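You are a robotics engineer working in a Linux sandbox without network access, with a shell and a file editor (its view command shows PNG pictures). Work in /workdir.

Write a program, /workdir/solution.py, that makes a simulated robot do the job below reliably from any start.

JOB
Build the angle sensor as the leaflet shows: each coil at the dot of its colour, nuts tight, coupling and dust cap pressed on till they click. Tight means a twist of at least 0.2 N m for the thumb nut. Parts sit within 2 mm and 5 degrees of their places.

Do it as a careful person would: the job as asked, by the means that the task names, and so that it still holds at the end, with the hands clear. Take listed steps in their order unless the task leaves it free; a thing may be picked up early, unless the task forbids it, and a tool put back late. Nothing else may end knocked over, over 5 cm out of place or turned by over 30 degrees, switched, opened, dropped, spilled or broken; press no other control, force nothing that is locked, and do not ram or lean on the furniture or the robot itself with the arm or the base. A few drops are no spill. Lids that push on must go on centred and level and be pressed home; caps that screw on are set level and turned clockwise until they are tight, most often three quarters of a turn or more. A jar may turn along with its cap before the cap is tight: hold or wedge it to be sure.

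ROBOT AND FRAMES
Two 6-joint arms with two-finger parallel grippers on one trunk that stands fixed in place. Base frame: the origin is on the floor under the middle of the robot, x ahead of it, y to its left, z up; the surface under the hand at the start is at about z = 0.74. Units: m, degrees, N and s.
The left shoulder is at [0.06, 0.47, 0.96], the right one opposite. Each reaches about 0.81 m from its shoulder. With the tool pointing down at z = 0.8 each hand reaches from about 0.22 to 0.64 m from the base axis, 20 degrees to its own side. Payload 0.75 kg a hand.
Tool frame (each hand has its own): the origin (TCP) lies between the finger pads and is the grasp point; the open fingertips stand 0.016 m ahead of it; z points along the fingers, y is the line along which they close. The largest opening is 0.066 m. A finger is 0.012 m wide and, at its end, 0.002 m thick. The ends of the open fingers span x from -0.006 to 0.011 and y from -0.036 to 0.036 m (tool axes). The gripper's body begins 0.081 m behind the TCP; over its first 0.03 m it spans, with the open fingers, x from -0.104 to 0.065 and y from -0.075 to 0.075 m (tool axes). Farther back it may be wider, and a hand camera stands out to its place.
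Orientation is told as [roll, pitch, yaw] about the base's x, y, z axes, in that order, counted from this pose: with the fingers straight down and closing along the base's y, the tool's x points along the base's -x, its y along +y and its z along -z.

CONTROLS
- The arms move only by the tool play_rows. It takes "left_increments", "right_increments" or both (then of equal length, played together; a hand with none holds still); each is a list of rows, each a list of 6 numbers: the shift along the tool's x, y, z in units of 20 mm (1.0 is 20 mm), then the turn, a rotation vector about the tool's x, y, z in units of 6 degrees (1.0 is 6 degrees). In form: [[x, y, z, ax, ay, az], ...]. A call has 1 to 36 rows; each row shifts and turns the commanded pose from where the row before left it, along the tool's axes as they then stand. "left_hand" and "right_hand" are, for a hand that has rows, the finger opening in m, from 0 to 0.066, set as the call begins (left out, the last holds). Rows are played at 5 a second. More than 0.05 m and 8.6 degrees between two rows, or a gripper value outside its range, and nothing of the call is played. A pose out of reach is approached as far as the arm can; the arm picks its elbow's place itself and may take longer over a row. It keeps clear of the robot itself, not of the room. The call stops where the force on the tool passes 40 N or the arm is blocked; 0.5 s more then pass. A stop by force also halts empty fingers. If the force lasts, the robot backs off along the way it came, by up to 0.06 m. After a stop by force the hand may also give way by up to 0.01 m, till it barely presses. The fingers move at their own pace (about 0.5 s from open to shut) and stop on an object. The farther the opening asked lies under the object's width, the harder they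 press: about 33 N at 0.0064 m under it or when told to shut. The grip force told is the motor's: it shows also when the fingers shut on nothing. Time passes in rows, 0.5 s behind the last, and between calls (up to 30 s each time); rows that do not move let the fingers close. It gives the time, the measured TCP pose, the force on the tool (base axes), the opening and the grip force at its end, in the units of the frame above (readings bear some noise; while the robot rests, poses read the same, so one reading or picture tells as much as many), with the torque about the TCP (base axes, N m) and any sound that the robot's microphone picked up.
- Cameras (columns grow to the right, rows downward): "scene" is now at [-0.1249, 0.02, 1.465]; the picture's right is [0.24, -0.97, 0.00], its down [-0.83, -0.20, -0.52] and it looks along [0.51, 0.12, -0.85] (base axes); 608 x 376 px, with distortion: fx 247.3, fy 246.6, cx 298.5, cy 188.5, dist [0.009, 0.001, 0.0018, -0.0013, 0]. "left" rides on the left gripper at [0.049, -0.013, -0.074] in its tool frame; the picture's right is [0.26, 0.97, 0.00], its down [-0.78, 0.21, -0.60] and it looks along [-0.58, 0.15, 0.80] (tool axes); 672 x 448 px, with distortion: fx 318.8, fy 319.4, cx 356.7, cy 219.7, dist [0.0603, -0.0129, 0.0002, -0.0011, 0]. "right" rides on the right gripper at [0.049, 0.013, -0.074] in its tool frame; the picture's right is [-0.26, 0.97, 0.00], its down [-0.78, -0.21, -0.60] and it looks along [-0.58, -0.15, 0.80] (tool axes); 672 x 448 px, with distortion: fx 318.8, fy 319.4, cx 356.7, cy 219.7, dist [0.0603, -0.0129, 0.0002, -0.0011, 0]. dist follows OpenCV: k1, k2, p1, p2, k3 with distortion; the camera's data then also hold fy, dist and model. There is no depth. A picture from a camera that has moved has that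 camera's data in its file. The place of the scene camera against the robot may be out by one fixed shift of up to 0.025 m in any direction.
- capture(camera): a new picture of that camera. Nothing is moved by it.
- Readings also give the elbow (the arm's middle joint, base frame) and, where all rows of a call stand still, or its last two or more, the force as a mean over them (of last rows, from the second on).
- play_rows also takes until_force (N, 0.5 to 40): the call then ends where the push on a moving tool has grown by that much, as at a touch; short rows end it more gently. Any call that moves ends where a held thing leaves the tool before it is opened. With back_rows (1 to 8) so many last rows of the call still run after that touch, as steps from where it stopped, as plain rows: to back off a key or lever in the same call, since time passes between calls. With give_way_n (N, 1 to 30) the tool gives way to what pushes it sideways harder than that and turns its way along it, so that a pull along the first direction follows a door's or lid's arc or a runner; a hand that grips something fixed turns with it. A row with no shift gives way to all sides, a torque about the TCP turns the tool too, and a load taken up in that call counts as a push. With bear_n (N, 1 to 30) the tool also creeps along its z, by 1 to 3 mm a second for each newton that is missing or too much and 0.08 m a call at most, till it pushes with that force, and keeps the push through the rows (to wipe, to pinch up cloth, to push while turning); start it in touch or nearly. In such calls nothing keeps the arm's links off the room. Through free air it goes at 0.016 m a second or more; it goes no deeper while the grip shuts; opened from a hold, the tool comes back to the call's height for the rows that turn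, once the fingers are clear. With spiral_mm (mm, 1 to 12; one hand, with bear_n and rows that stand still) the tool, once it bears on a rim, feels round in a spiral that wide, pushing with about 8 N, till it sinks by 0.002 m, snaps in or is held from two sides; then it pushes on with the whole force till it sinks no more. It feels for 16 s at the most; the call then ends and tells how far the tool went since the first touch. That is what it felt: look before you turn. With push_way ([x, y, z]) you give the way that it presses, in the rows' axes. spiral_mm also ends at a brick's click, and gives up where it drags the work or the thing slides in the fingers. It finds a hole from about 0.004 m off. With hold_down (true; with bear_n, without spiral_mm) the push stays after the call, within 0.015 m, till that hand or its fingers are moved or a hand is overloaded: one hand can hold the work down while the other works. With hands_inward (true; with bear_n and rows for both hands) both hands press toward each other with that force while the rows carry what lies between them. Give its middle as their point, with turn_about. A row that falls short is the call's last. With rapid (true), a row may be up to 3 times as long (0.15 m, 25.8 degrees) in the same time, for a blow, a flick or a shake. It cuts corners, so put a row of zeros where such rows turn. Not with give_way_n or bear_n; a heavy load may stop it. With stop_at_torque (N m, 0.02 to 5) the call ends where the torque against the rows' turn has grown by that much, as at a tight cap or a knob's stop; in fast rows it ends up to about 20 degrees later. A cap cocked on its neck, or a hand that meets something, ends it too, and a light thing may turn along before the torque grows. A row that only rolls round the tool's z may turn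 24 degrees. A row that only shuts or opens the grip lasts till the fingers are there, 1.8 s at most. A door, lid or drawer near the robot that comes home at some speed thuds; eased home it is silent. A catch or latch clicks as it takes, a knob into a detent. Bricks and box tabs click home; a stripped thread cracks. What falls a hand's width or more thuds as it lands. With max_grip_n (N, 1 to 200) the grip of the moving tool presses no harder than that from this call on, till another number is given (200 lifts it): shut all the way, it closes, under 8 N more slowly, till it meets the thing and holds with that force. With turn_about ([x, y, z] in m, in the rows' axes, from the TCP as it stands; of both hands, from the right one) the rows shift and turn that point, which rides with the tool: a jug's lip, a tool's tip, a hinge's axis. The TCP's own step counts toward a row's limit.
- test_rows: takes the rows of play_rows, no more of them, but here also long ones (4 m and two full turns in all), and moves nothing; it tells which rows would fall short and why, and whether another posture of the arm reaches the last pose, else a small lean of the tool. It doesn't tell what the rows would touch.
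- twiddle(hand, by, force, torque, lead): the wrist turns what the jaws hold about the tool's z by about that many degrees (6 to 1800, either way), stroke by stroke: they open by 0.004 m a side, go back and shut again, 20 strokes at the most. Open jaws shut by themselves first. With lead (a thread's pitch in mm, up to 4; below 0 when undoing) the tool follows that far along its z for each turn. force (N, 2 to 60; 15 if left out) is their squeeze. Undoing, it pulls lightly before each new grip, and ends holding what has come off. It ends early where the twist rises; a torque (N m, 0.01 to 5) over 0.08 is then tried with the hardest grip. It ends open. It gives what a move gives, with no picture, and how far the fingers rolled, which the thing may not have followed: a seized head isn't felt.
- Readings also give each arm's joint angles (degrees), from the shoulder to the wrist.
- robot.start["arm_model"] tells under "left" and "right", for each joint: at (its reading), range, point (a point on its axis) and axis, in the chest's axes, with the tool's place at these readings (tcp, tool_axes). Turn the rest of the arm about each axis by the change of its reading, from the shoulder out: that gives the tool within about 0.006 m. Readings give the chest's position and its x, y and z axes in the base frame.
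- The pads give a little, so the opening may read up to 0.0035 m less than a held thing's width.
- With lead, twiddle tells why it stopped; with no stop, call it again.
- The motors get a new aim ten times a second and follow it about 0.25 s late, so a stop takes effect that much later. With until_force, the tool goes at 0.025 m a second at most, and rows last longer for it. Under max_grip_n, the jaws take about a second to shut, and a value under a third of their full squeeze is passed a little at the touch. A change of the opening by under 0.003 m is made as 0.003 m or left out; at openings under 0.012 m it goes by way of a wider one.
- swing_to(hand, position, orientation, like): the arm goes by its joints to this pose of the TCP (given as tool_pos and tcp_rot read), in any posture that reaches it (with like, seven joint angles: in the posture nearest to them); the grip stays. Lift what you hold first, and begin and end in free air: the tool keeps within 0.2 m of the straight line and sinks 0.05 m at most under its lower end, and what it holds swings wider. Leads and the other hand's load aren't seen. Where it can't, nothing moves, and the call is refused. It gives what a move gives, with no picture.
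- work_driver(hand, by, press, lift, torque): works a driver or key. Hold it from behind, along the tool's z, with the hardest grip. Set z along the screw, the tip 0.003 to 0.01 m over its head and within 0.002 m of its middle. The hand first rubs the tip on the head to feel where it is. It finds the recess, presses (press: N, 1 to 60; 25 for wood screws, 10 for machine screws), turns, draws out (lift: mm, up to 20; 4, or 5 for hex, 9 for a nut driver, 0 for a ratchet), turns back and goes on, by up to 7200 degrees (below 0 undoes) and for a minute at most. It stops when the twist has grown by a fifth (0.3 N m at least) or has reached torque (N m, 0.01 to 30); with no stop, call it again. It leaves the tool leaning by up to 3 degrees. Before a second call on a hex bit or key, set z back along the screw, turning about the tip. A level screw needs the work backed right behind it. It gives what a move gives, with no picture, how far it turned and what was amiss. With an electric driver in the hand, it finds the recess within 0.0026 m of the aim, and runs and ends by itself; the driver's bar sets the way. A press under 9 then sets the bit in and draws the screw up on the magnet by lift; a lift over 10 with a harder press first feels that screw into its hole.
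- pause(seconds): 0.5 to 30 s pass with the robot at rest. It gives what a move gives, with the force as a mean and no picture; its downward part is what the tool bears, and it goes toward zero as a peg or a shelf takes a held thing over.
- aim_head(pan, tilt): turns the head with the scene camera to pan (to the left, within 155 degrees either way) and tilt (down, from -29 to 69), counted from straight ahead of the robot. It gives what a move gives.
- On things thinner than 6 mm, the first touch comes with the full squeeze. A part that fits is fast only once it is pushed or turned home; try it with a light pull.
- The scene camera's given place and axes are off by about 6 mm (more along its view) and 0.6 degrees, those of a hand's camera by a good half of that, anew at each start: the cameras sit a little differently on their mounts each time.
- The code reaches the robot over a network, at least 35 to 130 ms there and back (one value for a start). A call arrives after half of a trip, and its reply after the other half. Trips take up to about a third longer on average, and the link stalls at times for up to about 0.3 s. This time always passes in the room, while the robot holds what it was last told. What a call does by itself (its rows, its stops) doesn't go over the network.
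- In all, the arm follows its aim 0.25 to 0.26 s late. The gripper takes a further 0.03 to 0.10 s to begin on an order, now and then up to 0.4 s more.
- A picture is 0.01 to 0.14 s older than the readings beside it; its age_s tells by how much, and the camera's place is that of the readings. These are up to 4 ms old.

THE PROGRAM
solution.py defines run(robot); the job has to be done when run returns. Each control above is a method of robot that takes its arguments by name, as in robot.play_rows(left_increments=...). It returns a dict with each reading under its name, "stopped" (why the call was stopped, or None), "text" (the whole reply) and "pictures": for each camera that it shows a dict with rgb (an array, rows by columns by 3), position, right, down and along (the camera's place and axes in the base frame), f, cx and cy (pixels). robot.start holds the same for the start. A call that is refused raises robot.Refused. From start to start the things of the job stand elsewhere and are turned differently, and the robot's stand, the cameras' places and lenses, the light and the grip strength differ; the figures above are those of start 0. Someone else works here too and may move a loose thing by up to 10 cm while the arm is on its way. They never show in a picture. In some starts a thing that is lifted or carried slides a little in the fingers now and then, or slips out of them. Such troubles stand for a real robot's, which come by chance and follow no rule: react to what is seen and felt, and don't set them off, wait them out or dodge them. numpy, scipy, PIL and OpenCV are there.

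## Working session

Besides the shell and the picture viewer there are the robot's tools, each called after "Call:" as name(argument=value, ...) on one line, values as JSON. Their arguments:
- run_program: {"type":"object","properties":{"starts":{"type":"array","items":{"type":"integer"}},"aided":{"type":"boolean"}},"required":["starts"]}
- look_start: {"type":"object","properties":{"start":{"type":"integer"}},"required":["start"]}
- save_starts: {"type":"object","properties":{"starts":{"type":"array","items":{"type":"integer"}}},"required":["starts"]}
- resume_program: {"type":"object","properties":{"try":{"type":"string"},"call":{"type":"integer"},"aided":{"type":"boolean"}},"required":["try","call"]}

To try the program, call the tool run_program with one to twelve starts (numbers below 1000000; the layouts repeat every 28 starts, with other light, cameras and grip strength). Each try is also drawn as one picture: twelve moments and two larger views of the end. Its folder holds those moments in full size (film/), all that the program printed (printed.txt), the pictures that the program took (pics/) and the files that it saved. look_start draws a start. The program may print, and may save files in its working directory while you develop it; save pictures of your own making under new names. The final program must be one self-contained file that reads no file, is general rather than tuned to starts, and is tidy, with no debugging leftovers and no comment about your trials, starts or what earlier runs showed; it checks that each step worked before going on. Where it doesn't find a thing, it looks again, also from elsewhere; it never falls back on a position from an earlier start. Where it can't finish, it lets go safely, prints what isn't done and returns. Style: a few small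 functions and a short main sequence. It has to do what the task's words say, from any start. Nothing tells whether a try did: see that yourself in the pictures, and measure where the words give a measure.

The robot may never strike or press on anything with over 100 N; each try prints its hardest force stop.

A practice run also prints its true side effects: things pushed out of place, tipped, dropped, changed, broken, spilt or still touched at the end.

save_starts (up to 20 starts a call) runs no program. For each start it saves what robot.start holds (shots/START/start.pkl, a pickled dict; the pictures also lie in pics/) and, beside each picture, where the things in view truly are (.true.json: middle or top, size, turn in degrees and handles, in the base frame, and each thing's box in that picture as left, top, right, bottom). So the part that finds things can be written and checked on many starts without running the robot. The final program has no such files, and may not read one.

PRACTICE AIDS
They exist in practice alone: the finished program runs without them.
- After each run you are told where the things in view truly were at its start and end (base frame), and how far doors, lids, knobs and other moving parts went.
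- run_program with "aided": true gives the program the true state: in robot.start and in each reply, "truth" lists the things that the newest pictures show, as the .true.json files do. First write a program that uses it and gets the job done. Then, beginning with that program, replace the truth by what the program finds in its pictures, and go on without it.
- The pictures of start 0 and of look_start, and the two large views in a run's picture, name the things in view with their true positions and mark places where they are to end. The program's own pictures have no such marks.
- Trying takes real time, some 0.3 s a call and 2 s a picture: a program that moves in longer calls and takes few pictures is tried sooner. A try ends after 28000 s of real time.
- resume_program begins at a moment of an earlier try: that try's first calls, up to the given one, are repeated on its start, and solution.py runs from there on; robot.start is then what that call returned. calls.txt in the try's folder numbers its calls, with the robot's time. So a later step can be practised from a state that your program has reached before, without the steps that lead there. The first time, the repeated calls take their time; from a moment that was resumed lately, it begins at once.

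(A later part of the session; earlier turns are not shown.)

```bash
cd /workdir && cat src/g_plan.py src/d_models.py
```

```text
# ---------------------------------------------------------------- choosing grasps

TILTS = np.r_[-165:-60:15, -60:60:5, 60:181:15] * DEG
HEADINGS = np.arange(0, 360, 7.5) * DEG
SLACK, LIFT = 4 * MM, 0.05
REGRASP, AWKWARD = 2.5, 12.0
ANCHORS = [(0.28, 0), (0.38, 0)] + [(x, way * y) for way in (1, -1) for x, y in ((0.33, 0.14), (0.33, 0.33), (0.47, 0.25))]
Move = namedtuple("Move", "part arm hold place")


def backed(tools, distance):
    """The tool drawn back half along its fingers and half upward."""
    out = np.array(tools)
    out[..., :3, 3] += distance * unit(UP - out[..., :3, 2])
    return out


def lifted(tools, height):
    out = np.array(tools)
    out[..., 2, 3] += height
    return out


@functools.cache
def holds(kind):
    """Tool poses in the part's frame, by tilt and heading, and which of them keep the hand off the rest of the part."""
    tilt, heading = (g.ravel() for g in np.meshgrid(TILTS, HEADINGS, indexing="ij"))
    axes = tool_axes(heading, tilt)
    lean = np.clip(tilt / (40 * DEG), -1, 1) * (abs(tilt) < 61 * DEG) * (not kind.long)
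    pinch = np.c_[4 + 2 * lean, 0 * lean, 12.8 - 0.5 * abs(lean)] * MM
    tools = stack(kind.grip - (axes @ pinch[..., None])[..., 0], axes).reshape(len(TILTS), -1, 4, 4)
    cloud = gripper_points(1, kind.width + 2 * SLACK)
    return tools, np.array([kind.shape.gap(carry(tool, cloud)).min() > MM for tool in tools[:, 0]])


def gap_cost(gap):
    return np.exp(np.minimum((2 - gap / MM) / 1.5, 6))


def reach_costs(arm, tools, lift, weight):
    """How awkward tool poses are for the joints, and how far they lean."""
    costs = np.full(tools.shape[:-2], np.inf)
    steep = tools[..., 2, 2] < -0.49
    if steep.any():
        some = tools[steep]
        room = np.min([arm.room(way) for way in (lifted(some, -2 * MM), backed(some, 0.05), lifted(some, lift))], 0)
        lean, strain = 1 + some[:, 2, 2], 1.5 * np.exp(-abs(room) / (2.5 * DEG)) + 5 * (room < 0)
        costs[steep] = np.where(room > -DEG, strain + weight * lean * (1 + 3 * lean), np.inf)
    return costs


def gape(kind):
    """The opening with which the hand looks at a part before it takes it; a large one would be hidden by the fingers."""
    return OPEN if kind.keyed or kind.long else kind.width + 2 * SLACK


def crowding(bench, arm, part, tools, lift):
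    """How near the open hand comes to other things in these poses, on its way there and lifted from there."""
    near, wide = (gripper_points(arm.side, opening) for opening in (part.kind.width + 2 * SLACK, gape(part.kind)))
    ways = [(tools, near), (backed(tools, 0.02), near[::2]), (backed(tools, 0.05), wide[::3]),
            (lifted(tools, lift / 2), near[::3]), (lifted(tools, lift), near[::5])]
    return gap_cost(np.min([bench.clearance(way, cloud, [part], 0.01) for way, cloud in ways], 0))


def hand_costs(bench, arm, part, tools, lift):
    costs = reach_costs(arm, tools, lift, 2)
    good = np.isfinite(costs)
    if good.any():
        costs[good] += crowding(bench, arm, part, tools[good], lift)
    return costs


class Station:
    """A pose in which a part is taken up or put down, and what each hold of each arm costs there.
    At first only the table is allowed for. The hand must be able to swing round the part by arc."""

    def __init__(self, bench, part, place, lift=LIFT, weight=2, arc=0.0):
        options, free = holds(part.kind)
        self.part, self.place, self.lift, self.arc, self.tools = part, place, lift, arc, place @ options
        self.reach = np.array([reach_costs(arm, self.tools, lift, weight) for arm in bench.arms])
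        self.reach[:, ~free] = np.inf
        good = np.isfinite(self.reach).any(0)
        cloud = gripper_points(1, part.kind.width + 2 * SLACK)
        self.costs, self.checked = self.reach.copy(), [False, False]
        self.costs[:, good] += gap_cost((self.tools[good, 2, :3] @ cloud.T).min(1, initial=1) + self.tools[good, 2, 3] - TABLE)
        self.sum_up()

    def check(self, bench, index):
        good = self.costs[index] < AWKWARD
        if good.any():
            self.costs[index][good] = self.reach[index][good] + crowding(bench, bench.arms[index], self.part, self.tools[good], self.lift)
        self.checked[index] = True
        self.sum_up()

    def sum_up(self):
        """A round part can be put down with any heading, so that only the tilt of a hold counts for it."""
        costs = maximum_filter1d(np.where(self.costs < AWKWARD, self.costs, 1e3), 1 + int(self.arc / HEADINGS[1]), mode="wrap")
        costs = costs + 0.3 * (TILTS < 0)[:, None]
        self.summary = (costs if self.part.kind.keyed else costs.min(2, keepdims=True)).astype(np.float32)


def hardship(bench, part, place):
    """What the easiest hold costs that takes the part up from this pose."""
    station = Station(bench, part, place)
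    for index in range(len(bench.arms)):
        station.check(bench, index)
    return station.summary.min()


def shut_in(bench, part):
    """Whether the part lies where the finished sensor would leave the hands little room to take it."""
    if part.middle[0] < bench.base[0, 3]:
        return False
    later = copy.copy(bench)
    later.sensor = bench.sensor.joined(PLATE.shape, 40 * MM * UP).joined(SHAFT.shape, MM * UP)
    return hardship(later, part, part.pose) > 3


def stances(part):
    """The poses that the part may be taken to have."""
    over = part.pose @ pose([0, 0, part.kind.height], rot_y(np.pi))
    return [place for place in [part.pose] + [over] * part.kind.flips if place[2, 2] > -0.5 or not part.kind.flips]


def elbow_room(bench, part):
    """For each cell of the chart, how far the mat round it is bare but for this part."""
    free = bench.bare & bench.top
    for other in bench.parts:
        if other is not part:
            free &= ~footprint(other, 0.004)
    return cv2.distanceTransform(free.astype(np.uint8), cv2.DIST_L2, 5) * CHART.pitch


def free_spots(bench, part):
    """Places on the bare mat with room for the part and the fingers."""
    room = elbow_room(bench, part)
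    spots = []
    for anchor in ANCHORS:
        merit = np.minimum(room, part.shape.size + 0.025) - 0.12 * np.linalg.norm(CHART.xy - anchor, axis=-1)
        cell = np.unravel_index(np.where(room > part.shape.size + 0.004, merit, -1).argmax(), room.shape)
        if room[cell] > part.shape.size + 0.004 and all(np.linalg.norm(CHART.xy[cell] - spot) > 0.03 for spot in spots):
            spots.append(CHART.xy[cell])
    return spots


def rests(bench, part, lying):
    """Poses in which the part can be set down on the mat: upright, and on its side if asked for."""
    kind, yaws = part.kind, np.arange(0, 360, 30) * DEG
    ways = [pose(axes=rot_z(yaw)) for yaw in (yaws if kind.keyed else yaws[:1])]
    if lying and not kind.keyed:
        ways += [pose(kind.lying * UP, rot_z(yaw) @ rot_y(np.pi / 2)) @ pose(-kind.shape.middle) for yaw in yaws]
    return [shifted(way, np.r_[spot, TABLE]) for spot in free_spots(bench, part) for way in ways]


def easiest_route(bench, goal, starts, between, regrasp):
    """The cost of the easiest way from any start to the goal, and its first move."""
    stations = [goal] + starts + between
    while True:
        costs = np.array([station.summary.ravel() for station in stations])
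        links = np.array([(costs + row).min(1) for row in costs]) + regrasp
        links[1:1 + len(starts)] = 1e4
        total, onward = dijkstra(links, indices=0, return_predecessors=True)
        path = [1 + np.argmin(total[1:1 + len(starts)])]
        if total[path[0]] > 500:
            return np.inf, None
        while path[-1]:
            path.append(onward[path[-1]])
        legs = [(stations[a], stations[b], np.unravel_index((costs[a] + costs[b]).argmin(), goal.summary.shape))
                for a, b in zip(path, path[1:])]
        unchecked = [(station, way[0]) for a, b, way in legs for station in (a, b) if not station.checked[way[0]]]
        if not unchecked:
            break
        unchecked[0][0].check(bench, unchecked[0][1])
    start, end, (arm, tilt, heading) = legs[0]
    if not start.part.kind.keyed:
        heading = start.costs[arm, tilt].argmin()
    note("route", start.part.kind.name, len(legs), bench.arms[arm].name, total[path[0]] - regrasp, TILTS[tilt] / DEG, start.costs[arm, tilt, heading], end.summary[arm, tilt].min())
    return total[path[0]] - regrasp, (start, arm, inv(start.place) @ start.tools[tilt, heading], None if end is goal else end.place)


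def plan(bench, parts, goal, regrasp):
    """The next move that brings one of these parts nearer the goal; its place is None if it leads to the goal."""
    starts = [Station(bench, part, place, bench.headroom(part.pose)) for part in parts for place in stances(part)]
    cost, first = easiest_route(bench, goal, starts, [], regrasp)
    if cost > regrasp + 1:
        lying = any(start.place[2, 2] < 0.7 for start in starts)
        between = [Station(bench, parts[0], place) for place in rests(bench, parts[0], lying)]
        cost, first = easiest_route(bench, goal, starts, between, regrasp)
    if first is None:
        return None
    start, arm, hold, place = first
    start.part.pose = start.place
    return Move(start.part, bench.arms[arm], hold, place)


def turns_about(bench, grip, place, lift):
    """The place turned about the part's axis in even steps, and what it costs to bring the held part to each."""
    yaws = np.arange(0, 360, 360 if grip.part.kind.keyed else 4) * DEG
    places = np.array([place @ pose(axes=rot_z(yaw)) for yaw in yaws])
    return places, hand_costs(bench, grip.arm, grip.part, places @ grip.hold, lift)


def pressing_pose(bench, arm, part, point, openings, weight=5, headings=HEADINGS):
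    """The cost of the squarest way to set the fingertips on a point, the tool's pose and the spot that touches.
    The hand has the first opening there and the second when it is drawn back."""
    tilt, heading = (g.ravel() for g in np.meshgrid(np.arange(-50, 51, 5) * DEG, headings))
    axes, tips = tool_axes(heading, tilt), (np.outer(np.sign(tilt), [5, 0, 0]) + [4, 0, 15.6]) * MM
    tools = stack(point - (axes @ tips[..., None])[..., 0], axes)
    costs = reach_costs(arm, tools, 0.03, weight) + 0.05 * np.linalg.norm(axes - arm.tool[:3, :3], axis=(1, 2))
    good = np.isfinite(costs)
    if good.any():
        near, wide = (gripper_points(arm.side, opening) for opening in openings)
        ways = [(tools[good], near), (lifted(tools[good], 0.01), near[::2]), (backed(tools[good], 0.05), wide[::3])]
        costs[good] += gap_cost(np.min([bench.clearance(way, cloud, [part], 0.01) for way, cloud in ways], 0) - MM)
    best = costs.argmin()
    if headings is HEADINGS and costs[best] > 1.5:
        return pressing_pose(bench, arm, part, point, openings, weight, heading[best] + np.arange(-6, 6.1, 1.5) * DEG)
    return costs[best], tools[best], tips[best]


def drag_steps(bench, arm, part, tool, tip, step):
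    """The tool's poses, for as long as there is room, as its tip draws the part on step by step and it swings to keep clear."""
    room = elbow_room(bench, part)
    rim = np.array([polar(part.kind.patch, a) + (0,) for a in range(0, 360, 10)])
    for middle in part.middle + np.outer(range(1, 19), step):
        axes = np.array([rot_z(swerve * DEG) @ tool[:3, :3] @ rot_y(tilt * DEG)
                         for swerve in (0, -3, 3, -6, 6) for tilt in (0, -2, 2)])
        tools = stack(carry(tool, tip) + step - axes @ tip, axes)
        costs = reach_costs(arm, tools, 0.03, 0.5) + gap_cost(bench.clearance(tools, gripper_points(arm.side, 0.0), [part], 0.01))
        if costs.min() > 4 or room[CHART.cells(middle)] < part.kind.patch / 2 or bench.gap(middle + rim, [part], 0.01) < 3 * MM:
            return
        tool = tools[costs.argmin()]
        yield tool


def drag_way(bench, arm, part, tool, tip):
    """The tool's poses that best drag the part over the mat by its tip, and how hard the part is to take from there."""
    ways = [(None, np.inf)]
    for heading in range(0, 360, 12):
        step = np.r_[polar(4 * MM, heading), 0]
        tools = list(drag_steps(bench, arm, part, tool, tip, step))
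        ways += [(tools[:count], hardship(bench, part, shifted(part.pose, count * step)) + 0.01 * count)
                 for count in (4, 8, 12, 17) if count < len(tools)]
    return min(ways, key=lambda way: way[1])


# ---------------------------------------------------------------- the sensor and its parts (mm)

TABLE, BASE_TOP = 0.74, 0.76
CORES = [polar(40, 30 + 60 * k) for k in range(6)]
DOTS = [polar(60, 30 + 60 * k) for k in range(6)]
RODS = [polar(60, 120 * k) for k in range(3)]
ROD_HOLES = np.array([rod + (0,) for rod in RODS]) * MM
FIXTURE = (81.4, 104.6)
CORNERS = [(1, 1), (-1, 1), (-1, -1), (1, -1)]

BASE = Shape(
    [tube(69.3, -8.5, 0, edges="t"), tube(20.9, 0, 5.8, bore=16.5, edges="ti")]
    + [tube(4.75, 0, 22.5, at, edges="bs") for at in CORES] + [tube(3.53, 22.5, 24.85, at, edges="t") for at in CORES]
    + [tube(2.77, 0, 47, at, edges="s") for at in RODS] + [tube(3, 47, 57.4, at, edges="ts") for at in RODS]
    + [tube(4.32, -8.5, -5.74, (69.94 * a, 93.03 * b), edges="t") for a, b in CORNERS],
    [ring(3.26, 0.1, at) for at in DOTS],
    polygon([(FIXTURE[0] * a, FIXTURE[1] * b) for a, b in CORNERS], -8.5)
    + polygon([(-60.9 + 4.6 * a, 13.14 * b) for a, b in CORNERS], 0.1))

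CONNECTOR = (-45, 0)


def dabs(radius, z, colours, at=(0, 0)):
    """Points on a circle (mm) and the colour classes in which they should show."""
    return np.array([np.add(polar(radius, a), at).tolist() + [z] for a in range(0, 360, 30)]) * MM, colours


class Kind:
    """A sort of part, in mm. The fingertips take it at grip, where it is that wide. Its first dabs mark a patch
    of that radius by which it is spotted. lying is the height of its axis when it lies on its side, and clarity
    how well its edges show at best."""

    def __init__(self, name, count, shape, grip, width, paint, patch, lying=None, keyed=False, flips=False, clarity=1.0):
        self.name, self.count, self.shape, self.paint, self.keyed, self.flips = name, count, shape, paint, keyed, flips
        self.grip, self.width, self.patch, self.lying = np.array(grip) * MM, width * MM, patch * MM, lying and lying * MM
        self.height, self.clarity = float(shape.tubes[:, 3].max()), clarity
        self.long = not keyed and self.height > 2 * self.lying


COIL = Shape([tube(12, 0.1, 1.5, bore=5.3, edges="bj"), tube(11, 1.5, 24.5, bore=5.3, edges=""), tube(11.5, 7.1, 19),
              tube(12, 24.5, 25.9, bore=5.3, edges="ti")])
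COILS = {colour: Kind(name + " coil", 2, COIL, (0, 0, 18), 24, [dabs(9, 13, [colour])], 12, lying=12, flips=True)
         for name, colour in (("red", RED), ("yellow", YELLOW), ("blue", BLUE))}
BEARING = Kind("bearing", 2, Shape([tube(15.85, 0, 10, bore=6, edges="tbsi")], [ring(13.35, 10), ring(8.4, 10)]),
               (0, 0, 7), 32, [dabs(10.9, 10, [DARK, PALE])], 16, lying=16, flips=True)
SHAFT = Kind("magnet shaft", 1, Shape([tube(5.75, 0, 12, edges="bs"), tube(18.9, 12, 32), tube(5.8, 32, 68),
                                       tube(3.9, 68, 77.5, edges="s"), tube(3.1, 77.5, 79, edges="t")]),
             (0, 0, 52), 11.6, [dabs(14, 22, [DARK])], 17, lying=19, clarity=0.8)
SPACER = Kind("spacer", 3, Shape([tube(7.1, 0, 37.9, bore=3.15, edges="tbsij")]), (0, 0, 27), 14,
              [dabs(4, 19, [PALE]), dabs(4.5, 4, [PALE]), dabs(4.5, 34, [PALE])], 7, lying=7, flips=True)
BOARD = Kind("circuit board", 1, Shape([tube(68, 0, 1.9, bore=9.8, edges="ti"), tube(9, 1.9, 15, CONNECTOR), tube(6.8, 15, 26, CONNECTOR)],
                                       [ring(radius, 1.9, at) for at in RODS for radius in (3.25, 6.1)]),
             CONNECTOR + (9,), 18, [dabs(25, 2, [GREEN]), dabs(4, 22, [DARK], CONNECTOR)], 68, keyed=True, clarity=0.9)
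PLATE = Kind("end plate", 1, Shape([tube(70, 8, 12, bore=10, edges="tb"), tube(21, 12, 22, bore=17.1, edges="tbsi"),
                                    tube(21, 12, 15, bore=10.1, edges="i")] + [tube(6.5, 0, 8, at, edges="bs") for at in RODS],
                                   [ring(3.25, 12, at) for at in RODS] + [ring(10.15, 12, CONNECTOR)]),
             (0, 0, 17.5), 42, [dabs(29, 12, [PALE]), dabs(5, 10, [MAT, GREEN, DARK], CONNECTOR)], 70, keyed=True)
NUT = Kind("thumb nut", 3, Shape([tube(7, 0, 5, bore=3.45, edges="bj"), tube(12.9, 5, 13.4, bore=3.45, edges="bs"),
                                  tube(12.7, 13.4, 14, bore=3.45, edges="ti")]),
           (0, 0, 9.5), 26, [dabs(8, 10, [YELLOW]), dabs(8, 10, [YELLOW, ORANGE, GREEN])], 13, lying=13)
CAP = Kind("dust cap", 1, Shape([tube(10.4, 0, 13.7)], [ring(7, 0)]), (0, 0, 8), 21, [dabs(6, 7, [DARK])], 10, lying=10.4)
COUPLING = Kind("coupling", 1, Shape([tube(12.05, 0, 15.5)], [ring(4, 0)]), (0, 0, 9), 24, [dabs(7, 8, [ORANGE])], 12, lying=12)
KINDS = [BOARD, PLATE, SHAFT, *COILS.values(), BEARING, SPACER, NUT, COUPLING, CAP]


class Part:
    def __init__(self, kind, place):
        self.kind, self.shape, self.pose = kind, kind.shape, place

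    @property
    def middle(self):
        return carry(self.pose, self.shape.middle)
```

```bash
cd /workdir && cat src/i_build.py
```

```text
# ---------------------------------------------------------------- fitting parts to the sensor

GOLDEN_ANGLE = 137.5


class Seat:
    """A part's place in the sensor (mm). The part meets what guides it at gate above that place, and the
    fingers can take it down to short above it. begin gets it onto its guide and finish gets it home."""

    def __init__(self, kind, at, height, gate, begin, finish, short=0.0):
        self.kind, self.pose, self.gate, self.short = kind, pose(np.r_[at, height] * MM), gate * MM, short * MM
        self.begin, self.finish = begin, finish
        self.holes = ROD_HOLES if kind.keyed else np.zeros((1, 3))


def search_offset(count):
    """The next point of a widening spiral, along and across the line of sight; depth is seen less well."""
    return np.array(polar(0.6 * MM * np.sqrt(max(count - 2, 0)), GOLDEN_ANGLE * count)) * [1.5, 0.9]


def sensor_in(bench, view, others):
    """The sensor's pose as this picture has it, which takes out what the calibration leaves.
    The bench follows where the sensor has plainly shifted on its fixture."""
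    fit = fit_shape([view], bench.sensor, bench.base, spread_of(0.8, 0.15), others, reaches=(4, 3, 2, 1.5))
    if fit.score < 0.5:
        wider = search_shape(view, bench.sensor, bench.base, spread_of([1.5, 1.5, 1], 0.3), others, reach=12)
        fit = wider if wider.score > fit.score + 0.05 else fit
    if fit.score < 0.36 and fit.count > 250:
        turned = [search_shape(view, bench.sensor, bench.base @ pose(axes=rot_z(yaw * DEG)), spread_of([4, 4, 0.7], [0.3, 0.3, 3]),
                               others, 22, 3, (8, 6, 4, 3, 2, 2, 1.5)) for yaw in range(-16, 17, 4)]
        fit = max([fit] + [other for other in turned if other.score > fit.score + 0.12], key=lambda f: f.score)
    log("sensor", view, None, fit=fit)
    note_fit("sensor", fit, bench.base, fit.pose)
    shift = step_between(bench.base, fit.pose) * [1, 1, 0, 0, 0, 1]
    if fit.score > 0.4 and fit.count > 250 and np.linalg.norm(shift * [1, 1, 0, 0, 0, 0.06]) > 1.7 * MM:
        note("!! BASE MOVED")
        bench.base = nudged(bench.base, 0.85 * shift)
    return fit.pose if fit.score > 0.3 else bench.base


def shaft_tip(bench):
    return carry(bench.shaft.pose, SHAFT.height * UP)


def look_down(bench, arm, target, steepness):
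    """A picture of a point on the sensor from well above it; steepness is the sine of the sight line's slope."""
    tools = viewpoints(bench, arm, target, (0.16, 0.2), margin=0.02)
    if len(tools):
        slopes = unit((tools @ arm.mount)[:, :3, 3] - target)[:, 2]
        bench.travel(arm, tools[np.argmin(abs(slopes - steepness))], opening=OPEN)
    return arm.look()


def sight_shaft(bench, arm):
    """Looks from above how the shaft leans in its one bearing."""
    view = look_down(bench, arm, bench.base[:3, 3] + 0.05 * UP, 1.0)
    base = sensor_in(bench, view, [(SHAFT.shape, bench.shaft.pose)])
    upright = base @ pose(MM * UP)
    leans = [(0, 0)] + [polar(lean * DEG, heading) for lean in (3.5, 6.5) for heading in range(0, 360, 30)]
    fits = [fit_shape([view], SHAFT.shape, upright, spread_of([0.7, 0.7, 1], [5, 5, 0.1]), [(bench.sensor, base)],
                      start=nudged(upright, np.r_[0, 0, 0, lean, 0])) for lean in leans]
    best = max(fits, key=lambda fit: fit.score)
    log("lean", view, arm, fit=best, kind=SHAFT.name)
    note_fit("lean", best, upright, best.pose)
    if best.score > 0.25:
        bench.shaft.pose = bench.base @ inv(base) @ best.pose


class Fitting:
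    """A held part on its way into its seat."""

    def __init__(self, bench, grip, seat):
        self.bench, self.grip, self.arm, self.seat = bench, grip, grip.arm, seat
        self.headroom = bench.headroom(bench.base @ seat.pose)
        turns, costs = turns_about(bench, grip, lifted(bench.base @ seat.pose, seat.short), self.headroom)
        if costs.min() > 2 * AWKWARD:
            raise Mishap("the %s sits too far askew in the fingers" % seat.kind.name)
        index, self.span = easy_span(costs) if seat.kind is NUT else (costs.argmin(), None)
        self.place = lifted(inv(bench.base) @ turns[index], -seat.short)
        self.home, self.holes = bench.base @ self.place @ grip.hold, grip.on_tool(seat.holes)
        self.sight, self.arm.heard = None, ""

    def aim(self):
        """Looks at the part and the sensor together and sets home, the tool's pose with the part in its seat."""
        view = self.grip.look(self.bench.things())
        base = sensor_in(self.bench, view, [(self.grip.part.shape, self.grip.part.pose)])
        self.home, self.holes = base @ self.place @ self.grip.hold, self.grip.on_tool(self.seat.holes)
        self.sight = unit((self.home[:3, 3] - view.camera[:3, 3]) * [1, 1, 0])
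        note_truth(self.bench, self.grip, base)
        if self.arm.room(self.home) < -2 * DEG:
            raise Mishap("the %s has turned too far in the fingers" % self.seat.kind.name)

    def come_over(self, aside=np.zeros(3)):
        self.bench.travel(self.arm, shifted(self.home, aside + self.headroom * UP))

    def miss(self):
        """From the holes' places in the seat to where they are now."""
        return carry(self.arm.tool, self.holes) - carry(self.home, self.holes)

    def height(self):
        return self.miss()[:, 2].mean()

    def hover(self, height, aside=np.zeros(3)):
        """Rises or sinks to this height over the seat, aims afresh, and comes to rest there."""
        self.arm.goal = self.arm.joints
        self.arm.go(shifted(self.home, aside + (height + 2 * MM) * UP), 6 * MM)
        self.aim()
        self.arm.go(shifted(self.home, aside + height * UP), 3 * MM)
        self.arm.settle(shifted(self.home, aside + height * UP), self.holes, 1.2 * MM, 1.5 * MM, 3)

    def peck(self, height, offset, rise=5 * MM * UP, force=5, wiggle=1.3 * MM):
        """Sets the part down at this height, shifted and turned by offset, and rubs it round a little.
        Returns how it is shifted and turned in the end."""
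        arm, centre = self.arm, carry(self.home, self.holes).mean(0)

        def at(step):
            return pose(centre + np.r_[step[:2], height], rot_z(step[2])) @ pose(-centre) @ self.home

        def bearing_on(tool, share=1.0):
            light = min(force, 5) / 2
            return arm.leaning(arm.pressing(tool, self.holes.mean(0), share * (force - light)), share * light * MM)

        touch, twist = at(offset), DEG * self.seat.kind.keyed
        path = [shifted(touch, rise)] * 2 + [shifted(touch, rise * [1, 1, 0.5]), touch, bearing_on(touch, 0.5), bearing_on(touch)]
        rubs = [bearing_on(at(offset + np.r_[polar(wiggle, a), twist * np.sin(1.5 * a * DEG)])) for a in range(0, 451, 90) if wiggle]
        arm.goal = arm.joints
        arm.follow(path + rubs + path[-1:])
        return np.r_[self.miss().mean(0)[:2], turn_of(arm.tool[:3, :3] @ self.home[:3, :3].T)[2] * self.seat.kind.keyed]

    def feel_in(self, gate, depth=2.5 * MM, aside=np.zeros(3), force=5, fresh=True):
        """Pecks at the guide's mouth in a widening pattern till the part sinks in by depth."""
        trim = np.zeros(3)
        for count in range(30):
            if count % 6 == 0 and (count or fresh):
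                self.hover(gate + 5 * MM, aside)
                trim /= 2
            along, across = search_offset(count)
            wanted = along * self.sight + across * np.cross(UP, self.sight)
            wanted[2] = 0.15 * DEG * np.sqrt(count) * np.sin(2.0 * count) * self.seat.kind.keyed
            got = self.peck(gate, wanted + trim, 5 * MM * UP + aside, force)
            note_peck(self, count, got, gate)
            if self.height() < gate - depth:
                centre = carry(self.home, self.holes).mean(0)
                self.home = pose(centre + np.r_[got[:2], 0], rot_z(got[2])) @ pose(-centre) @ self.home
                return
            trim = np.clip(trim + 0.4 * (wanted - got), -3 * np.array([MM, MM, DEG]), 3 * np.array([MM, MM, DEG]))
        raise Mishap("the %s does not go in" % self.seat.kind.name)

    def lower(self):
        """Takes the part down along its guide, shaking it where it sticks."""
        arm = self.arm
        for attempt in range(6):
            before, arm.goal = self.height(), arm.joints
            end = lifted(self.home, max(before - 0.012, 0) if attempt or before < 0.02 else before / 2 - 0.005)
            path = line_between(arm.tool, end, 3 * MM) + [arm.leaning(end, 3 * MM)]
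            if attempt:
                path = [shifted(tool, np.r_[polar(1.2 * MM, 90 * k), 0]) for k, tool in enumerate(path + path[-1:] * 3)] + path[-1:]
            arm.follow(path)
            note("lower", self.miss().mean(0) / MM)
            if self.height() < 1.5 * MM or attempt and self.height() > before - 0.7 * MM:
                break

    def bear_down(self, force):
        note("bear", force, self.miss()[0] / MM, self.arm.heard)
        return self.arm.follow([self.arm.pressing(lifted(self.home, self.height()), self.holes[0], force)] * 3)

    def clicked(self):
        return "snap" in self.arm.heard or "click" in self.arm.heard

    def on_guide(self):
        """Whether the picture shows the part upright and in line with its seat."""
        self.aim()
        off = inv(self.home @ inv(self.grip.hold)) @ self.grip.part.pose
        return off[2, 2] > np.cos(9 * DEG) and np.linalg.norm(off[:2, 3]) < 4 * MM


def press_from_above(fitting, point, opening):
    """Presses on the part with the fingertips, harder and harder, till they have sunk to this point."""
    bench, seat = fitting.bench, fitting.seat
    ways = {arm: pressing_pose(bench, arm, fitting.grip.part, point, (opening, OPEN)) for arm in bench.arms}
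    arm = fitting.arm = min(ways, key=lambda a: ways[a][0] + (a is not fitting.arm))
    (_, tool, tip), over, height = ways[arm], seat.gate + 4 * MM, seat.short
    bench.make_way(arm)
    bench.travel(arm, lifted(tool, over + 0.015), opening=opening)
    arm.go(lifted(tool, over))
    arm.settle(lifted(tool, over), [tip], 0.8 * MM, 2 * MM)
    arm.move(lifted(tool, height), 2 * MM)
    for force in (4, 8, 12, 16, 20, 24, 28, 32, 35):
        before, height = height, (carry(arm.tool, tip) - point)[2]
        note("press", force, (carry(arm.tool, tip) - point) / MM, arm.heard, arm.name[0], ways[arm][0], int(np.arccos(-tool[2, 2]) / DEG))
        if force > 20 and before - 0.3 * MM < height < 0.5 * MM:
            break
        end = arm.pressing(lifted(tool, height), tip, force)
        stuck = 20 <= force <= 28 and height > max(before - 0.5 * MM, MM) and seat.kind is BEARING
        rubs = [shifted(end, np.r_[polar(1.5 * MM, a), 0]) for a in range(0, 451, 90) if stuck]
        if arm.follow(line_between(tool_pose(arm.side, arm.goal), end, 3 * MM) + rubs + [end] * bool(rubs)):
            break
    arm.goal = arm.joints
    arm.move(lifted(tool, over))
    arm.go(backed(tool, 0.05))


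def shows_seated(fitting, view):
    """Whether the picture shows the part in its seat; either way, its pose becomes what the picture shows."""
    bench, part, seat, shape = fitting.bench, fitting.grip.part, fitting.seat, fitting.seat.kind.shape
    base = sensor_in(bench, view, [(shape, part.pose)])
    others, home = [(bench.sensor, base)], base @ seat.pose
    lean = 5 if part.kind is SHAFT else 0.5
    slant = 11 if seat.finish is in_seat and not part.kind.keyed or seat.begin is click_on and fitting.clicked() else 4.25
    tilts = [np.r_[0, 0, 0, polar(tilt * DEG, heading), 0] for tilt, heading in [(0, 0)] + [(5, a) for a in range(0, 360, 60)]]
    seated = max((fit_shape([view], shape, home, spread_of([0.5, 0.5, 0.3], [lean, lean, 0.3]), others, (4, 3, 2, 1.5), nudged(home, tilt))
                  for tilt in tilts[:1 if lean < 1 else None]), key=lambda fit: fit.score)
    starts = [nudged(home, tilt) for tilt in tilts] + [lifted(home, z) for z in np.arange(0.004, seat.gate + 0.002, 0.004)] + [part.pose]
    free = max((fit_shape([view], shape, start, spread_of([0.7, 0.7, 3], [5, 5, 0.5]), others, (5, 3, 2, 1.5)) for start in starts),
               key=lambda fit: fit.score * min(1, fit.count / (0.6 * seated.count + 1)))
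    log("seated", view, fitting.arm, fit=seated, free=tuple(free), kind=part.kind.name)
    note_seated(bench, part, seated, free, home)
    good = [fit for fit in (seated, free) if fit.score > max(0.4 * part.kind.clarity, 0.9 * free.score) and fit.count > 25
            and -3 * MM < fit.pose[2, 3] - home[2, 3] < 1.5 * MM and fit.pose[2, 2] > np.cos(slant * DEG)]
    part.pose = bench.base @ inv(base) @ (good + [free])[0].pose
    return bool(good)


def in_seat(fitting):
    """Lets the part go and looks whether it sits in its seat; one that should have slid home gets a second look from elsewhere."""
    bench, arm, seat = fitting.bench, fitting.arm, fitting.seat
    release(bench)
    arm.grip(OPEN)
    middle = carry(bench.base @ seat.pose, seat.kind.shape.middle)
    return shows_seated(fitting, arm.look()) or seat.finish is in_seat and shows_seated(fitting, look_down(bench, arm, middle, 0.8))


def slide_on(fitting):
    """Takes down a part that slides freely once it has found its guide."""
    seat, gate, aside = fitting.seat, fitting.seat.gate, np.zeros(3)
    if seat.kind.keyed:
        aside = pass_over_shaft(fitting)
    else:
        fitting.come_over()
    for _ in range(4):
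        fitting.feel_in(gate, aside=aside)
        fitting.lower()
        if fitting.height() > seat.gate - 4.5 * MM:
            gate = fitting.height()
        elif fitting.on_guide():
            return
    raise Mishap("the %s does not slide on" % seat.kind.name)


def pass_over_shaft(fitting):
    """Takes the middle hole over the leaning shaft; returns how far aside the part must keep above its gate."""
    bench, arm = fitting.bench, fitting.arm
    lean = shaft_tip(bench) - carry(bench.base, fitting.seat.pose[:3, 3])
    tip, aside = lean[2] - fitting.seat.kind.shape.tubes[0, 2], lean * [1, 1, 0]
    fitting.come_over(aside)
    fitting.hover(lean[2] + 5 * MM, aside)
    if tip - 13 * MM > fitting.seat.gate + 5 * MM:
        arm.go(shifted(fitting.home, 0.8 * aside + (tip - 14 * MM) * UP), 3 * MM)
        return np.zeros(3)
    arm.go(shifted(fitting.home, 0.8 * aside + (fitting.seat.gate + 7 * MM) * UP), 3 * MM)
    return 0.45 * aside


def thread_on(fitting):
    """Takes the board or the plate down the rods, and feels it past the step in them where it catches."""
    if not threaded(fitting.bench, fitting.grip):
        slide_on(fitting)
    for _ in range(3):
        if fitting.height() > 4 * MM:
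            note("ledge", fitting.miss()[:, 2] / MM)
            fitting.feel_in(fitting.height())
            fitting.lower()
            fitting.aim()


def set_into_base(fitting):
    """Feels the rim of the first bearing's seat and starts the bearing in it."""
    fitting.come_over()
    fitting.hover(fitting.seat.gate + 5 * MM)
    fitting.peck(fitting.seat.gate, np.r_[4.5 * MM * fitting.home[:2, 1], 0], wiggle=0)
    note("rim", fitting.height() / MM)
    fitting.feel_in(fitting.height(), 1.0 * MM, fresh=False)


def set_over_shaft(fitting):
    """Takes the second bearing over the shaft's tip and shoulder and starts it in the hub."""
    lean = shaft_tip(fitting.bench) - carry(fitting.bench.base, fitting.seat.pose[:3, 3])
    fitting.come_over(lean * [1, 1, 0])
    fitting.home = shifted(fitting.home, lean * [1, 1, 0])
    fitting.feel_in(lean[2], aside=lean * [1, 1, 0])
    fitting.arm.goal = fitting.arm.joints
    fitting.arm.move(lifted(fitting.home, 0.018), 3 * MM)
    fitting.aim()
    for force in (5, 8, 12, 16, 16, 20, 20, 24):
        fitting.peck(min(fitting.height(), 0.013), np.zeros(3), 2 * MM * UP, force)
        note("shoulder", force, fitting.miss()[0] / MM)
        if fitting.height() < 0.009:
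            break


def click_on(fitting):
    """Sets a part on its plug and bears down on it till it clicks."""
    fitting.come_over()
    for gate in fitting.seat.gate - np.arange(3) * MM:
        fitting.feel_in(gate, 2 * MM, force=9)
        fitting.bear_down(10)
        if fitting.height() < gate - 3.2 * MM:
            break
    for force in (15, 20, 24, 28):
        if fitting.clicked() or fitting.bear_down(force):
            break


def press_home(fitting):
    """Presses a part that sits on its guide till it is seen in its seat; if it is cocked, first on its high edge."""
    bench, part, kind = fitting.bench, fitting.grip.part, fitting.seat.kind
    pressed = fitting.clicked()
    for _ in range(6):
        if in_seat(fitting) and pressed:
            return True
        top = carry(bench.base @ fitting.seat.pose, kind.height * UP)
        if pressed and np.linalg.norm(part.middle[:2] - top[:2]) > 5 * MM:
            break
        if part.pose[2, 2] < np.cos(4.25 * DEG) and pressed:
            press_from_above(fitting, top - 0.4 * kind.width * unit(part.pose[:3, 2] * [1, 1, 0]), 0.0)
        press_from_above(fitting, top, max(kind.width - 0.012, 0.012))
        pressed = True
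    return False


# ---------------------------------------------------------------- the thumb nuts

PITCH, TURN = 1 * MM, 2 * np.pi
TIGHT = 0.2


def easy_span(costs):
    """The index of the easiest turn at which to start a nut, and the clockwise angles between which the hand can swing from there."""
    index = np.argmin(np.max([np.roll(costs, k) for k in range(16)], 0) + costs)
    easy = np.roll(costs, -index) < costs[index] + 2
    back, on = (len(list(itertools.takewhile(bool, way))) for way in (easy[1:26], easy[:-36:-1]))
    return index, np.array([-back, max(on, 10)]) * TURN / len(costs)


def sweep(fitting, start, end, height, offset=np.zeros(2), pace=7.5 * DEG):
    """The tool's poses as it goes round the nut; angles count clockwise from home."""
    centre = carry(fitting.home, fitting.holes[0])
    return [pose(centre + np.r_[offset, height], rot_z(-angle)) @ pose(-centre) @ fitting.home
            for angle in np.linspace(start, end, int(abs(end - start) / pace) + 2)]


def start_thread(fitting):
    """Sets the nut on its rod and turns it till a light pull no longer lifts it."""
    arm, gate, arc = fitting.arm, fitting.seat.gate, fitting.span[1]
    note("arc", fitting.span / DEG)
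    fitting.come_over()
    for count in range(10):
        fitting.hover(gate + 5 * MM)
        along, across = search_offset(count and 2 * count + 2)
        wanted, trim = along * fitting.sight + across * np.cross(UP, fitting.sight), np.zeros(3)
        for _ in range(4):
            got = fitting.peck(gate, wanted + trim, force=3, wiggle=0)
            note_peck(fitting, count, got, gate)
            if np.linalg.norm(got - wanted) < 0.5 * MM:
                break
            trim += 0.6 * np.clip(wanted - got, -3 * MM, 3 * MM)
        if fitting.height() < gate - 4 * MM:
            continue
        arm.follow([arm.pressing(tool, fitting.holes[0], 4) for tool in sweep(fitting, 0, arc, fitting.height(), (wanted + trim)[:2])])
        note_stroke(fitting, arc, False)
        if not arm.comes_free():
            return
        arm.glide(sweep(fitting, arc, 0, gate + 7 * MM))
    raise Mishap("the nut does not take the thread")


def regrip(fitting, height, pace):
    """Lets the nut go, goes back to the start of the stroke and takes it again."""
    arm, middle = fitting.arm, fitting.span.mean()
    angle = wrap(-yaw_of(arm.tool @ inv(fitting.home)) - middle) + middle
    path = sweep(fitting, angle, fitting.span[0], height, pace=pace)
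    arm.glide(path[:1] + path, opening=NUT.width + 2 * SLACK, rapid=True)
    note("  back", fitting.miss()[0] / MM, nut_truth(fitting))
    arm.settle(path[-1], fitting.holes, 1.8 * MM, 2.5 * MM)
    arm.grip(0)
    if abs(arm.width + MM - NUT.width) > 3 * MM:
        raise Mishap("the nut came off its rod")
    fitting.bench.hold(fitting.grip)


def tighten(fitting):
    """Runs the nut down stroke by stroke, at last in small steps, till the wrist feels that it is tight."""
    arm, thread = fitting.arm, TURN * fitting.seat.gate / PITCH
    pace = 22 * DEG / (1 + 1.5 * np.hypot(*fitting.home[:2, 2]))
    turned, twists = fitting.span[1], []
    arm.grip(NUT.width + 2 * SLACK)
    while turned < thread + 2.5 * TURN:
        angle, height = fitting.span[0], max(thread - turned, 0) * PITCH / TURN - 2 * MM
        regrip(fitting, height, pace)
        while angle < fitting.span[1]:
            end = min(angle + max(thread - turned, 12 * DEG), fitting.span[1])
            arm.follow(sweep(fitting, angle, end, height, pace=pace)[1:], rapid=True)
            angle, turned, twists = end, turned + end - angle, twists + [arm.twist]
            note_stroke(fitting, turned, False)
            if np.sort(twists)[-2:].mean() > np.percentile(twists, 25) + 1.55 * TIGHT:
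                return in_seat(fitting) or turned > thread - TURN
    return in_seat(fitting) and max(twists) > np.percentile(twists, 25) + TIGHT


# ---------------------------------------------------------------- the job

def seats(bench):
    """The seats in the leaflet's order; within a step, the hardest to reach comes first."""
    def far_first(step):
        def distance(seat):
            return min(np.linalg.norm(carry(bench.base, seat.pose[:3, 3]) - shoulder(arm.side)) for arm in bench.arms)
        return sorted(step, key=distance, reverse=True)

    coils = [COILS[max(COILS, key=lambda colour: votes[colour])] for votes in bench.dots]
    return [Seat(BEARING, (0, 0), 0, 5.8, set_into_base, press_home, short=4.5),
            *far_first(Seat(kind, at, 0, 25, slide_on, in_seat) for kind, at in zip(coils, CORES)),
            Seat(SHAFT, (0, 0), 1, 9, slide_on, in_seat),
            *far_first(Seat(SPACER, at, 0, 57.4, slide_on, in_seat) for at in RODS),
            Seat(BOARD, (0, 0), 38, 19.4, thread_on, in_seat),
            Seat(PLATE, (0, 0), 40, 17.4, thread_on, in_seat),
            Seat(BEARING, (0, 0), 56, 10, set_over_shaft, press_home, short=4.5),
            *far_first(Seat(NUT, at, 52, 5.4, start_thread, tighten) for at in RODS),
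            Seat(CAP, CONNECTOR, 54, 10, click_on, press_home),
            Seat(COUPLING, (0, 0), 70, 10, click_on, press_home)]


def add_to_sensor(bench, part, seat):
    bench.parts.remove(part)
    bench.fitted.append(seat.kind)
    if seat.kind is SHAFT:
        bench.shaft = part
        return
    bench.sensor = bench.sensor.joined(part.shape, seat.pose[:3, 3])
    if seat.begin is set_over_shaft:
        bench.sensor, bench.shaft = bench.sensor.joined(SHAFT.shape, MM * UP), None


def fit(bench, grip, seat):
    """Gets a part that is in the hand, or already fast on its guide, into its seat; tells whether it is."""
    fitting = Fitting(bench, grip, seat)
    try:
        if bench.grip:
            seat.begin(fitting)
        else:
            bench.travel(grip.arm, backed(fitting.home, 0.05))
    except Slip:
        if np.linalg.norm(fitting.miss().mean(0)) > seat.gate + (0.012 if seat.finish is in_seat else -2 * MM):
            raise
    return seat.finish(fitting)


def install(bench, seat):
    """Fetches and fits one part; tells whether it sits in its seat."""
    def goal(part):
        place = lifted(bench.base @ seat.pose, seat.short)
        return Station(bench, part, place, bench.headroom(place), 5, 60 * DEG * (seat.kind is NUT))

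    if bench.shaft and seat.kind in (BOARD, PLATE, BEARING):
        sight_shaft(bench, min(bench.arms, key=lambda arm: np.linalg.norm(arm.tool[:3, 3] - bench.base[:3, 3])))
    grip = fetch(bench, seat.kind, goal)
    if not fit(bench, grip, seat):
        print("The %s is not in its seat yet." % seat.kind.name)
        return False
    add_to_sensor(bench, grip.part, seat)
    return True


def look_round(bench):
    """Finds the base and the parts; tells whether both hands have seen the base."""
    head_view = find_base(bench)
    if any(sum(sighting[0] is arm for sighting in bench.sightings) < 3 for arm in bench.arms):
        return False
    first_search(bench, head_view)
    return True


def clear_hands(bench):
    """Puts down what is still held and takes both hands aside."""
    if bench.grip:
        recover(bench)
    for arm in bench.arms if bench.sightings else ():
        bench.park(arm)
    return True


def persist(bench, step, *details, tries=8):
    """Tries a step till it works, getting the hands clear after each mishap; tells whether it did."""
    trouble = False
    for _ in range(tries):
        try:
            if trouble:
                recover(bench)
            trouble = False
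            if step(bench, *details):
                return True
        except (Mishap, bench.robot.Refused, ValueError) as mishap:
            note_trace()
            print("Trying again:", mishap)
            trouble = True
    return False


def run(robot):
    bench = Bench(robot)
    if persist(bench, look_round, tries=3):
        to_do = seats(bench)
        while to_do and persist(bench, install, to_do[0]):
            to_do.pop(0)
        print("Not fitted: " + ", ".join(seat.kind.name for seat in to_do) if to_do else "The angle sensor is built.")
    else:
        print("Nothing is fitted: the sensor's base was not found.")
    persist(bench, clear_hands, tries=3)
```

```bash
cd /workdir && cat exp/lib.py exp/res.py exp/full.py mk.sh sub.py; cat exp/res.txt; grep -n "STOP" runs/06[0-8]_*/notes.txt | grep -i reach | head -40
```

```text
import pickle, time, sys
DEBUG=[];CALLS=[];LINES=[];STATE=dict(robot=None,t0=time.process_time(),real=time.time());LIMIT=135
class TimeUp(BaseException): pass
def log(tag,view,arm,**k):
    if not any(d.get('id')==id(view) and d['n']==STATE['robot'].n for d in DEBUG[-3:]):
        k['pic']=dict(rgb=cv2.imencode('.jpg',view.rgb,[cv2.IMWRITE_JPEG_QUALITY,98,cv2.IMWRITE_JPEG_SAMPLING_FACTOR,cv2.IMWRITE_JPEG_SAMPLING_FACTOR_444])[1],f=view.matrix[0,0],fy=view.matrix[1,1],cx=view.matrix[0,2],cy=view.matrix[1,2],dist=view.dist)
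        k['free']=cv2.imencode('.png',view.free)[1]
    if k.get('fit') is not None: k['fit']=tuple(k['fit'])
    b=STATE['robot'].bench
    DEBUG.append(dict(k,tag=tag,id=id(view),n=STATE['robot'].n,camera=view.camera,read=getattr(view,'read_joints',None),h=arm and arm.name,w=arm and arm.width,fitted=len(b.fitted)))
def dump(bench,name='log.pkl'):
    pickle.dump(dict(calls=CALLS,log=DEBUG,base=bench.base,arms={a.name:dict(offsets=a.offsets,mount=a.mount,nominal=a.nominal_mount) for a in bench.arms}),open(name,'wb'))
def note(*a):
    r=STATE['robot']
    line=' '.join(str(np.round(x,1).tolist() if isinstance(x,np.ndarray) else round(float(x),2) if isinstance(x,float) else x) for x in a).replace(', ',',')
    open('notes.txt','a').write('%d %s\n'%(r.n if r else 0,line))
UNITS=np.array([MM,MM,MM,DEG,DEG,DEG])
def note_trace():
    import traceback
    if not isinstance(sys.exc_info()[1],Mishap): note('!! TRACE',traceback.format_exc())
def note_fit(tag,fit,a,b): note(tag,float(fit.score),fit.count,step_between(a,b)/UNITS)
def note_part(part,score): note('found',part.kind.name,float(score),part.middle/MM,int(np.arccos(np.clip(part.pose[2,2],-1,1))/DEG))
def note_peck(f,count,got,gate): note(' peck',count,np.r_[got[:2]@f.sight[:2],got[:2]@np.cross(UP,f.sight)[:2]]/MM,round(got[2]/DEG,1),'dz',round((f.height()-gate)/MM,1))
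def last_truth():
    t=[c['reply'].get('truth') for c in CALLS[-2:] if c['reply'].get('truth')]
    return t[-1] if t else []
TNAME={'circuit board':'round circuit board','bearing':'ball bearing','coupling':'shaft coupling'}
def true_of(bench,part,base):
    T=last_truth();h=[t for t in T if 'housing' in t['name']];name='coil' if 'coil' in part.kind.name else TNAME.get(part.kind.name,part.kind.name)
    if h: STATE['housing']=np.array(h[0]['centre'])-[0,0,.025]
    STATE['housing']=np.array([.02+round((bench.base[0,3]-.02)/.05)*.05,round(bench.base[1,3]/.05)*.05,BASE_TOP])
    mine=part.middle-base[:3,3];c=[(np.array(t['centre'])-STATE['housing']-mine,t) for t in T if t['name']==name]
    return min(c,key=lambda c:np.linalg.norm(c[0])) if c else None
def note_truth(bench,grip,base):
    c=true_of(bench,grip.part,base)
    if c: note('  true-mine',c[0]/MM,'tilt',c[1].get('tilt'),round(float(np.arccos(min(1,abs(grip.part.pose[2,2])))/DEG),1))
def note_seated(bench,part,seated,free,home):
    c=true_of(bench,Part(part.kind,home),bench.base)
    note('SEATED?',float(seated.score),seated.count,step_between(home,seated.pose)/UNITS,'free',float(free.score),free.count,step_between(home,free.pose)/UNITS,'true',c and c[0]/MM,c and c[1].get('tilt'))
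def note_stroke(f,done,stopped):
    r=CALLS[-1]['reply'];note(' stroke',round(done/DEG),f.miss()[0]/MM,'tq',round(float(f.arm.twist),2),nut_truth(f))
class Rec:
    def __init__(s,robot,n=0): s.robot,s.start,s.Refused,s.n,s.bench,s.clock=robot,robot.start,robot.Refused,n,None,0;STATE['robot']=s
    def __getattr__(s,name):
        def call(**k):
            if time.time()-STATE['real']>LIMIT*60: raise TimeUp()
            r=getattr(s.robot,name)(**k);s.n+=1;s.clock=r.get('clock') or s.clock
            CALLS.append(dict(n=s.n,name=name,args={a:b for a,b in k.items() if 'increments' not in a},reply={a:b for a,b in r.items() if a not in('pictures','text')},
                arms={a.name:dict(command=a.command,goal=a.goal-a.offsets,way=a.way.copy(),rows=len(k[a.name+'_increments'])) for a in (s.bench.arms if s.bench else []) if a.name+'_increments' in k}))
            for t in r.get('truth') or []:
                if 'housing' in t['name']: STATE['housing']=np.array(t['centre'])-[0,0,.025]
            return r
        return call
def _flat(o,memo):
    if isinstance(o,Rec): return ('@robot',)
    if isinstance(o,Kind): return ('@kind',o.name)
    if isinstance(o,View): return None
    if isinstance(o,dict): return {k:_flat(v,memo) for k,v in o.items() if k!='pictures'}
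    if isinstance(o,tuple) and hasattr(o,'_fields'): return ('@nt',type(o).__name__,[_flat(v,memo) for v in o])
    if isinstance(o,(list,tuple)): return type(o)(_flat(v,memo) for v in o)
    if type(o).__name__ in globals() and type(o) is globals()[type(o).__name__] and hasattr(o,'__dict__') and type(o).__module__==Part.__module__:
        if id(o) in memo: return ('@ref',id(o))
        memo[id(o)]=1;return ('@obj',type(o).__name__,id(o),_flat(o.__dict__,memo))
    return o
def _unflat(o,memo,robot):
    if isinstance(o,tuple) and o and isinstance(o[0],str) and o[0][:1]=='@':
        if o[0]=='@robot': return robot
        if o[0]=='@kind': return {k.name:k for k in KINDS}[o[1]]
        if o[0]=='@nt': return globals()[o[1]](*[_unflat(v,memo,robot) for v in o[2]])
        if o[0]=='@ref': return memo[o[1]]
        c=globals()[o[1]];x=memo[o[2]]=c.__new__(c);x.__dict__.update(_unflat(o[3],memo,robot));return x
    if isinstance(o,dict): return {k:_unflat(v,memo,robot) for k,v in o.items()}
    if isinstance(o,(list,tuple)): return type(o)(_unflat(v,memo,robot) for v in o)
    return o
import gzip
def checkpoint(bench):
    r=bench.robot;pickle.dump(_flat(bench,{}),gzip.open(f'ck{r.n}.pkl','wb',1))
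def restore(robot,run,n):
    r=Rec(robot,n);b=r.bench=_unflat(pickle.load(gzip.open(f'/workdir/runs/{run}/ck{n}.pkl','rb')),{},r)
    for a in b.arms: a.lens=View(pickle.load(open('/workdir/shots/0/start.pkl','rb'))['pictures'][a.name],a.mount);w=a.width;a.width=OPEN;a.mask_fingers(a.lens);a.width=w
    for p in b.parts+[b.shaft]:
        if p: p.shape=p.kind.shape
    return b
def recorded(robot):
    r=Rec(robot);r.bench=Bench(r);return r.bench
_print=print
def print(*a):
    note('!!',*a);STATE['said']=STATE.get('said',0)+1
    if 'was found that' in str(a):
        STATE['lost']=STATE.get('lost',0)+1
        if STATE['lost']>1: raise TimeUp()
    if STATE['said']<1: _print(STATE['robot'].n,len(STATE['robot'].bench.fitted),*a)
def build(bench,upto=99):
    try:
        for k,seat in enumerate(seats(bench)[:upto]):
            if k<len(bench.fitted): continue
            checkpoint(bench);note('=====',k,seat.kind.name,'t',round(bench.robot.clock),'cpu',round(time.process_time()-STATE['t0']),'rss',rss())
            if not persist(bench,install,seat): _print('FAILED',k,seat.kind.name);break
        checkpoint(bench)
        persist(bench,clear_hands,tries=3)
    except TimeUp: _print('TIME UP')
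    finally: dump(bench);_print('fitted',len(bench.fitted),'cpu',round(time.process_time()-STATE['t0']),'rss',rss())
def nut_truth(f):
    c=carry(f.bench.base,f.seat.pose[:3,3]);T=[t for t in last_truth() if 'nut' in t['name'] and np.linalg.norm(np.array(t['centre'])-c)<.025]
    return (T[0]['centre'][2],T[0]['yaw'],T[0]['tilt']) if T else ''
def rss():
def run(robot):
    import glob
    best=[]
    for line in open('/workdir/exp/res.txt').read().strip().split('\n'):
        run_,n,upto=line.split()
        bench=restore(robot,run_,int(n))
        best.append((sum(np.linalg.norm(a.reading[:3,3]-robot.start[a.name+'_tool_pos']) for a in bench.arms),line))
    run_,n,upto=min(best)[1].split()
    if min(best)[0]>0.002: _print('MISMATCH',min(best))
    bench=restore(robot,run_,int(n));build(bench,int(upto))
def run(robot):
    bench=recorded(robot)
    try: persist(bench,look_round,tries=3);note('sightings',[sum(s[0] is a for s in bench.sightings) for a in bench.arms])
    finally: dump(bench)
    build(bench)
#!/bin/bash
cd /workdir; cat src/*.py exp/lib.py $(for f in "$@"; do echo exp/$f.py; done) > solution.py; python -c "import ast;ast.parse(open('solution.py').read())"
def sub(f,a,b,n=1):
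    f=f if '/' in f else [g for g in __import__('glob').glob('/workdir/src/*.py') if g.split('/')[-1].startswith(f)][0]
    s=open(f).read();assert s.count(a)>=1,(f,a);assert n!=1 or s.count(a)==1,('many',f,a);open(f,'w').write(s.replace(a,b))
def between(f,a,b,new):
    f=[g for g in __import__('glob').glob('/workdir/src/*.py') if g.split('/')[-1].startswith(f)][0]
    s=open(f).read();i=s.index(a);j=s.index(b,i) if b else len(s);open(f,'w').write(s[:i]+new+s[j:])
053_start35 88 1
053_start16 87 1
050_start4 86 1
053_start10 84 1
runs/067_start123/notes.txt:196:258 STOP left hand out of reach,approached as far as the arm can
runs/067_start129/notes.txt:190:261 STOP left hand out of reach,approached as far as the arm can
runs/067_start129/notes.txt:195:266 STOP left hand out of reach,approached as far as the arm can
runs/067_start129/notes.txt:200:271 STOP left hand out of reach,approached as far as the arm can
runs/067_start129/notes.txt:205:276 STOP left hand out of reach,approached as far as the arm can
runs/067_start129/notes.txt:210:281 STOP left hand out of reach,approached as far as the arm can
runs/067_start129/notes.txt:215:286 STOP left hand out of reach,approached as far as the arm can
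runs/067_start129/notes.txt:220:291 STOP left hand out of reach,approached as far as the arm can
runs/067_start129/notes.txt:225:296 STOP left hand out of reach,approached as far as the arm can
```

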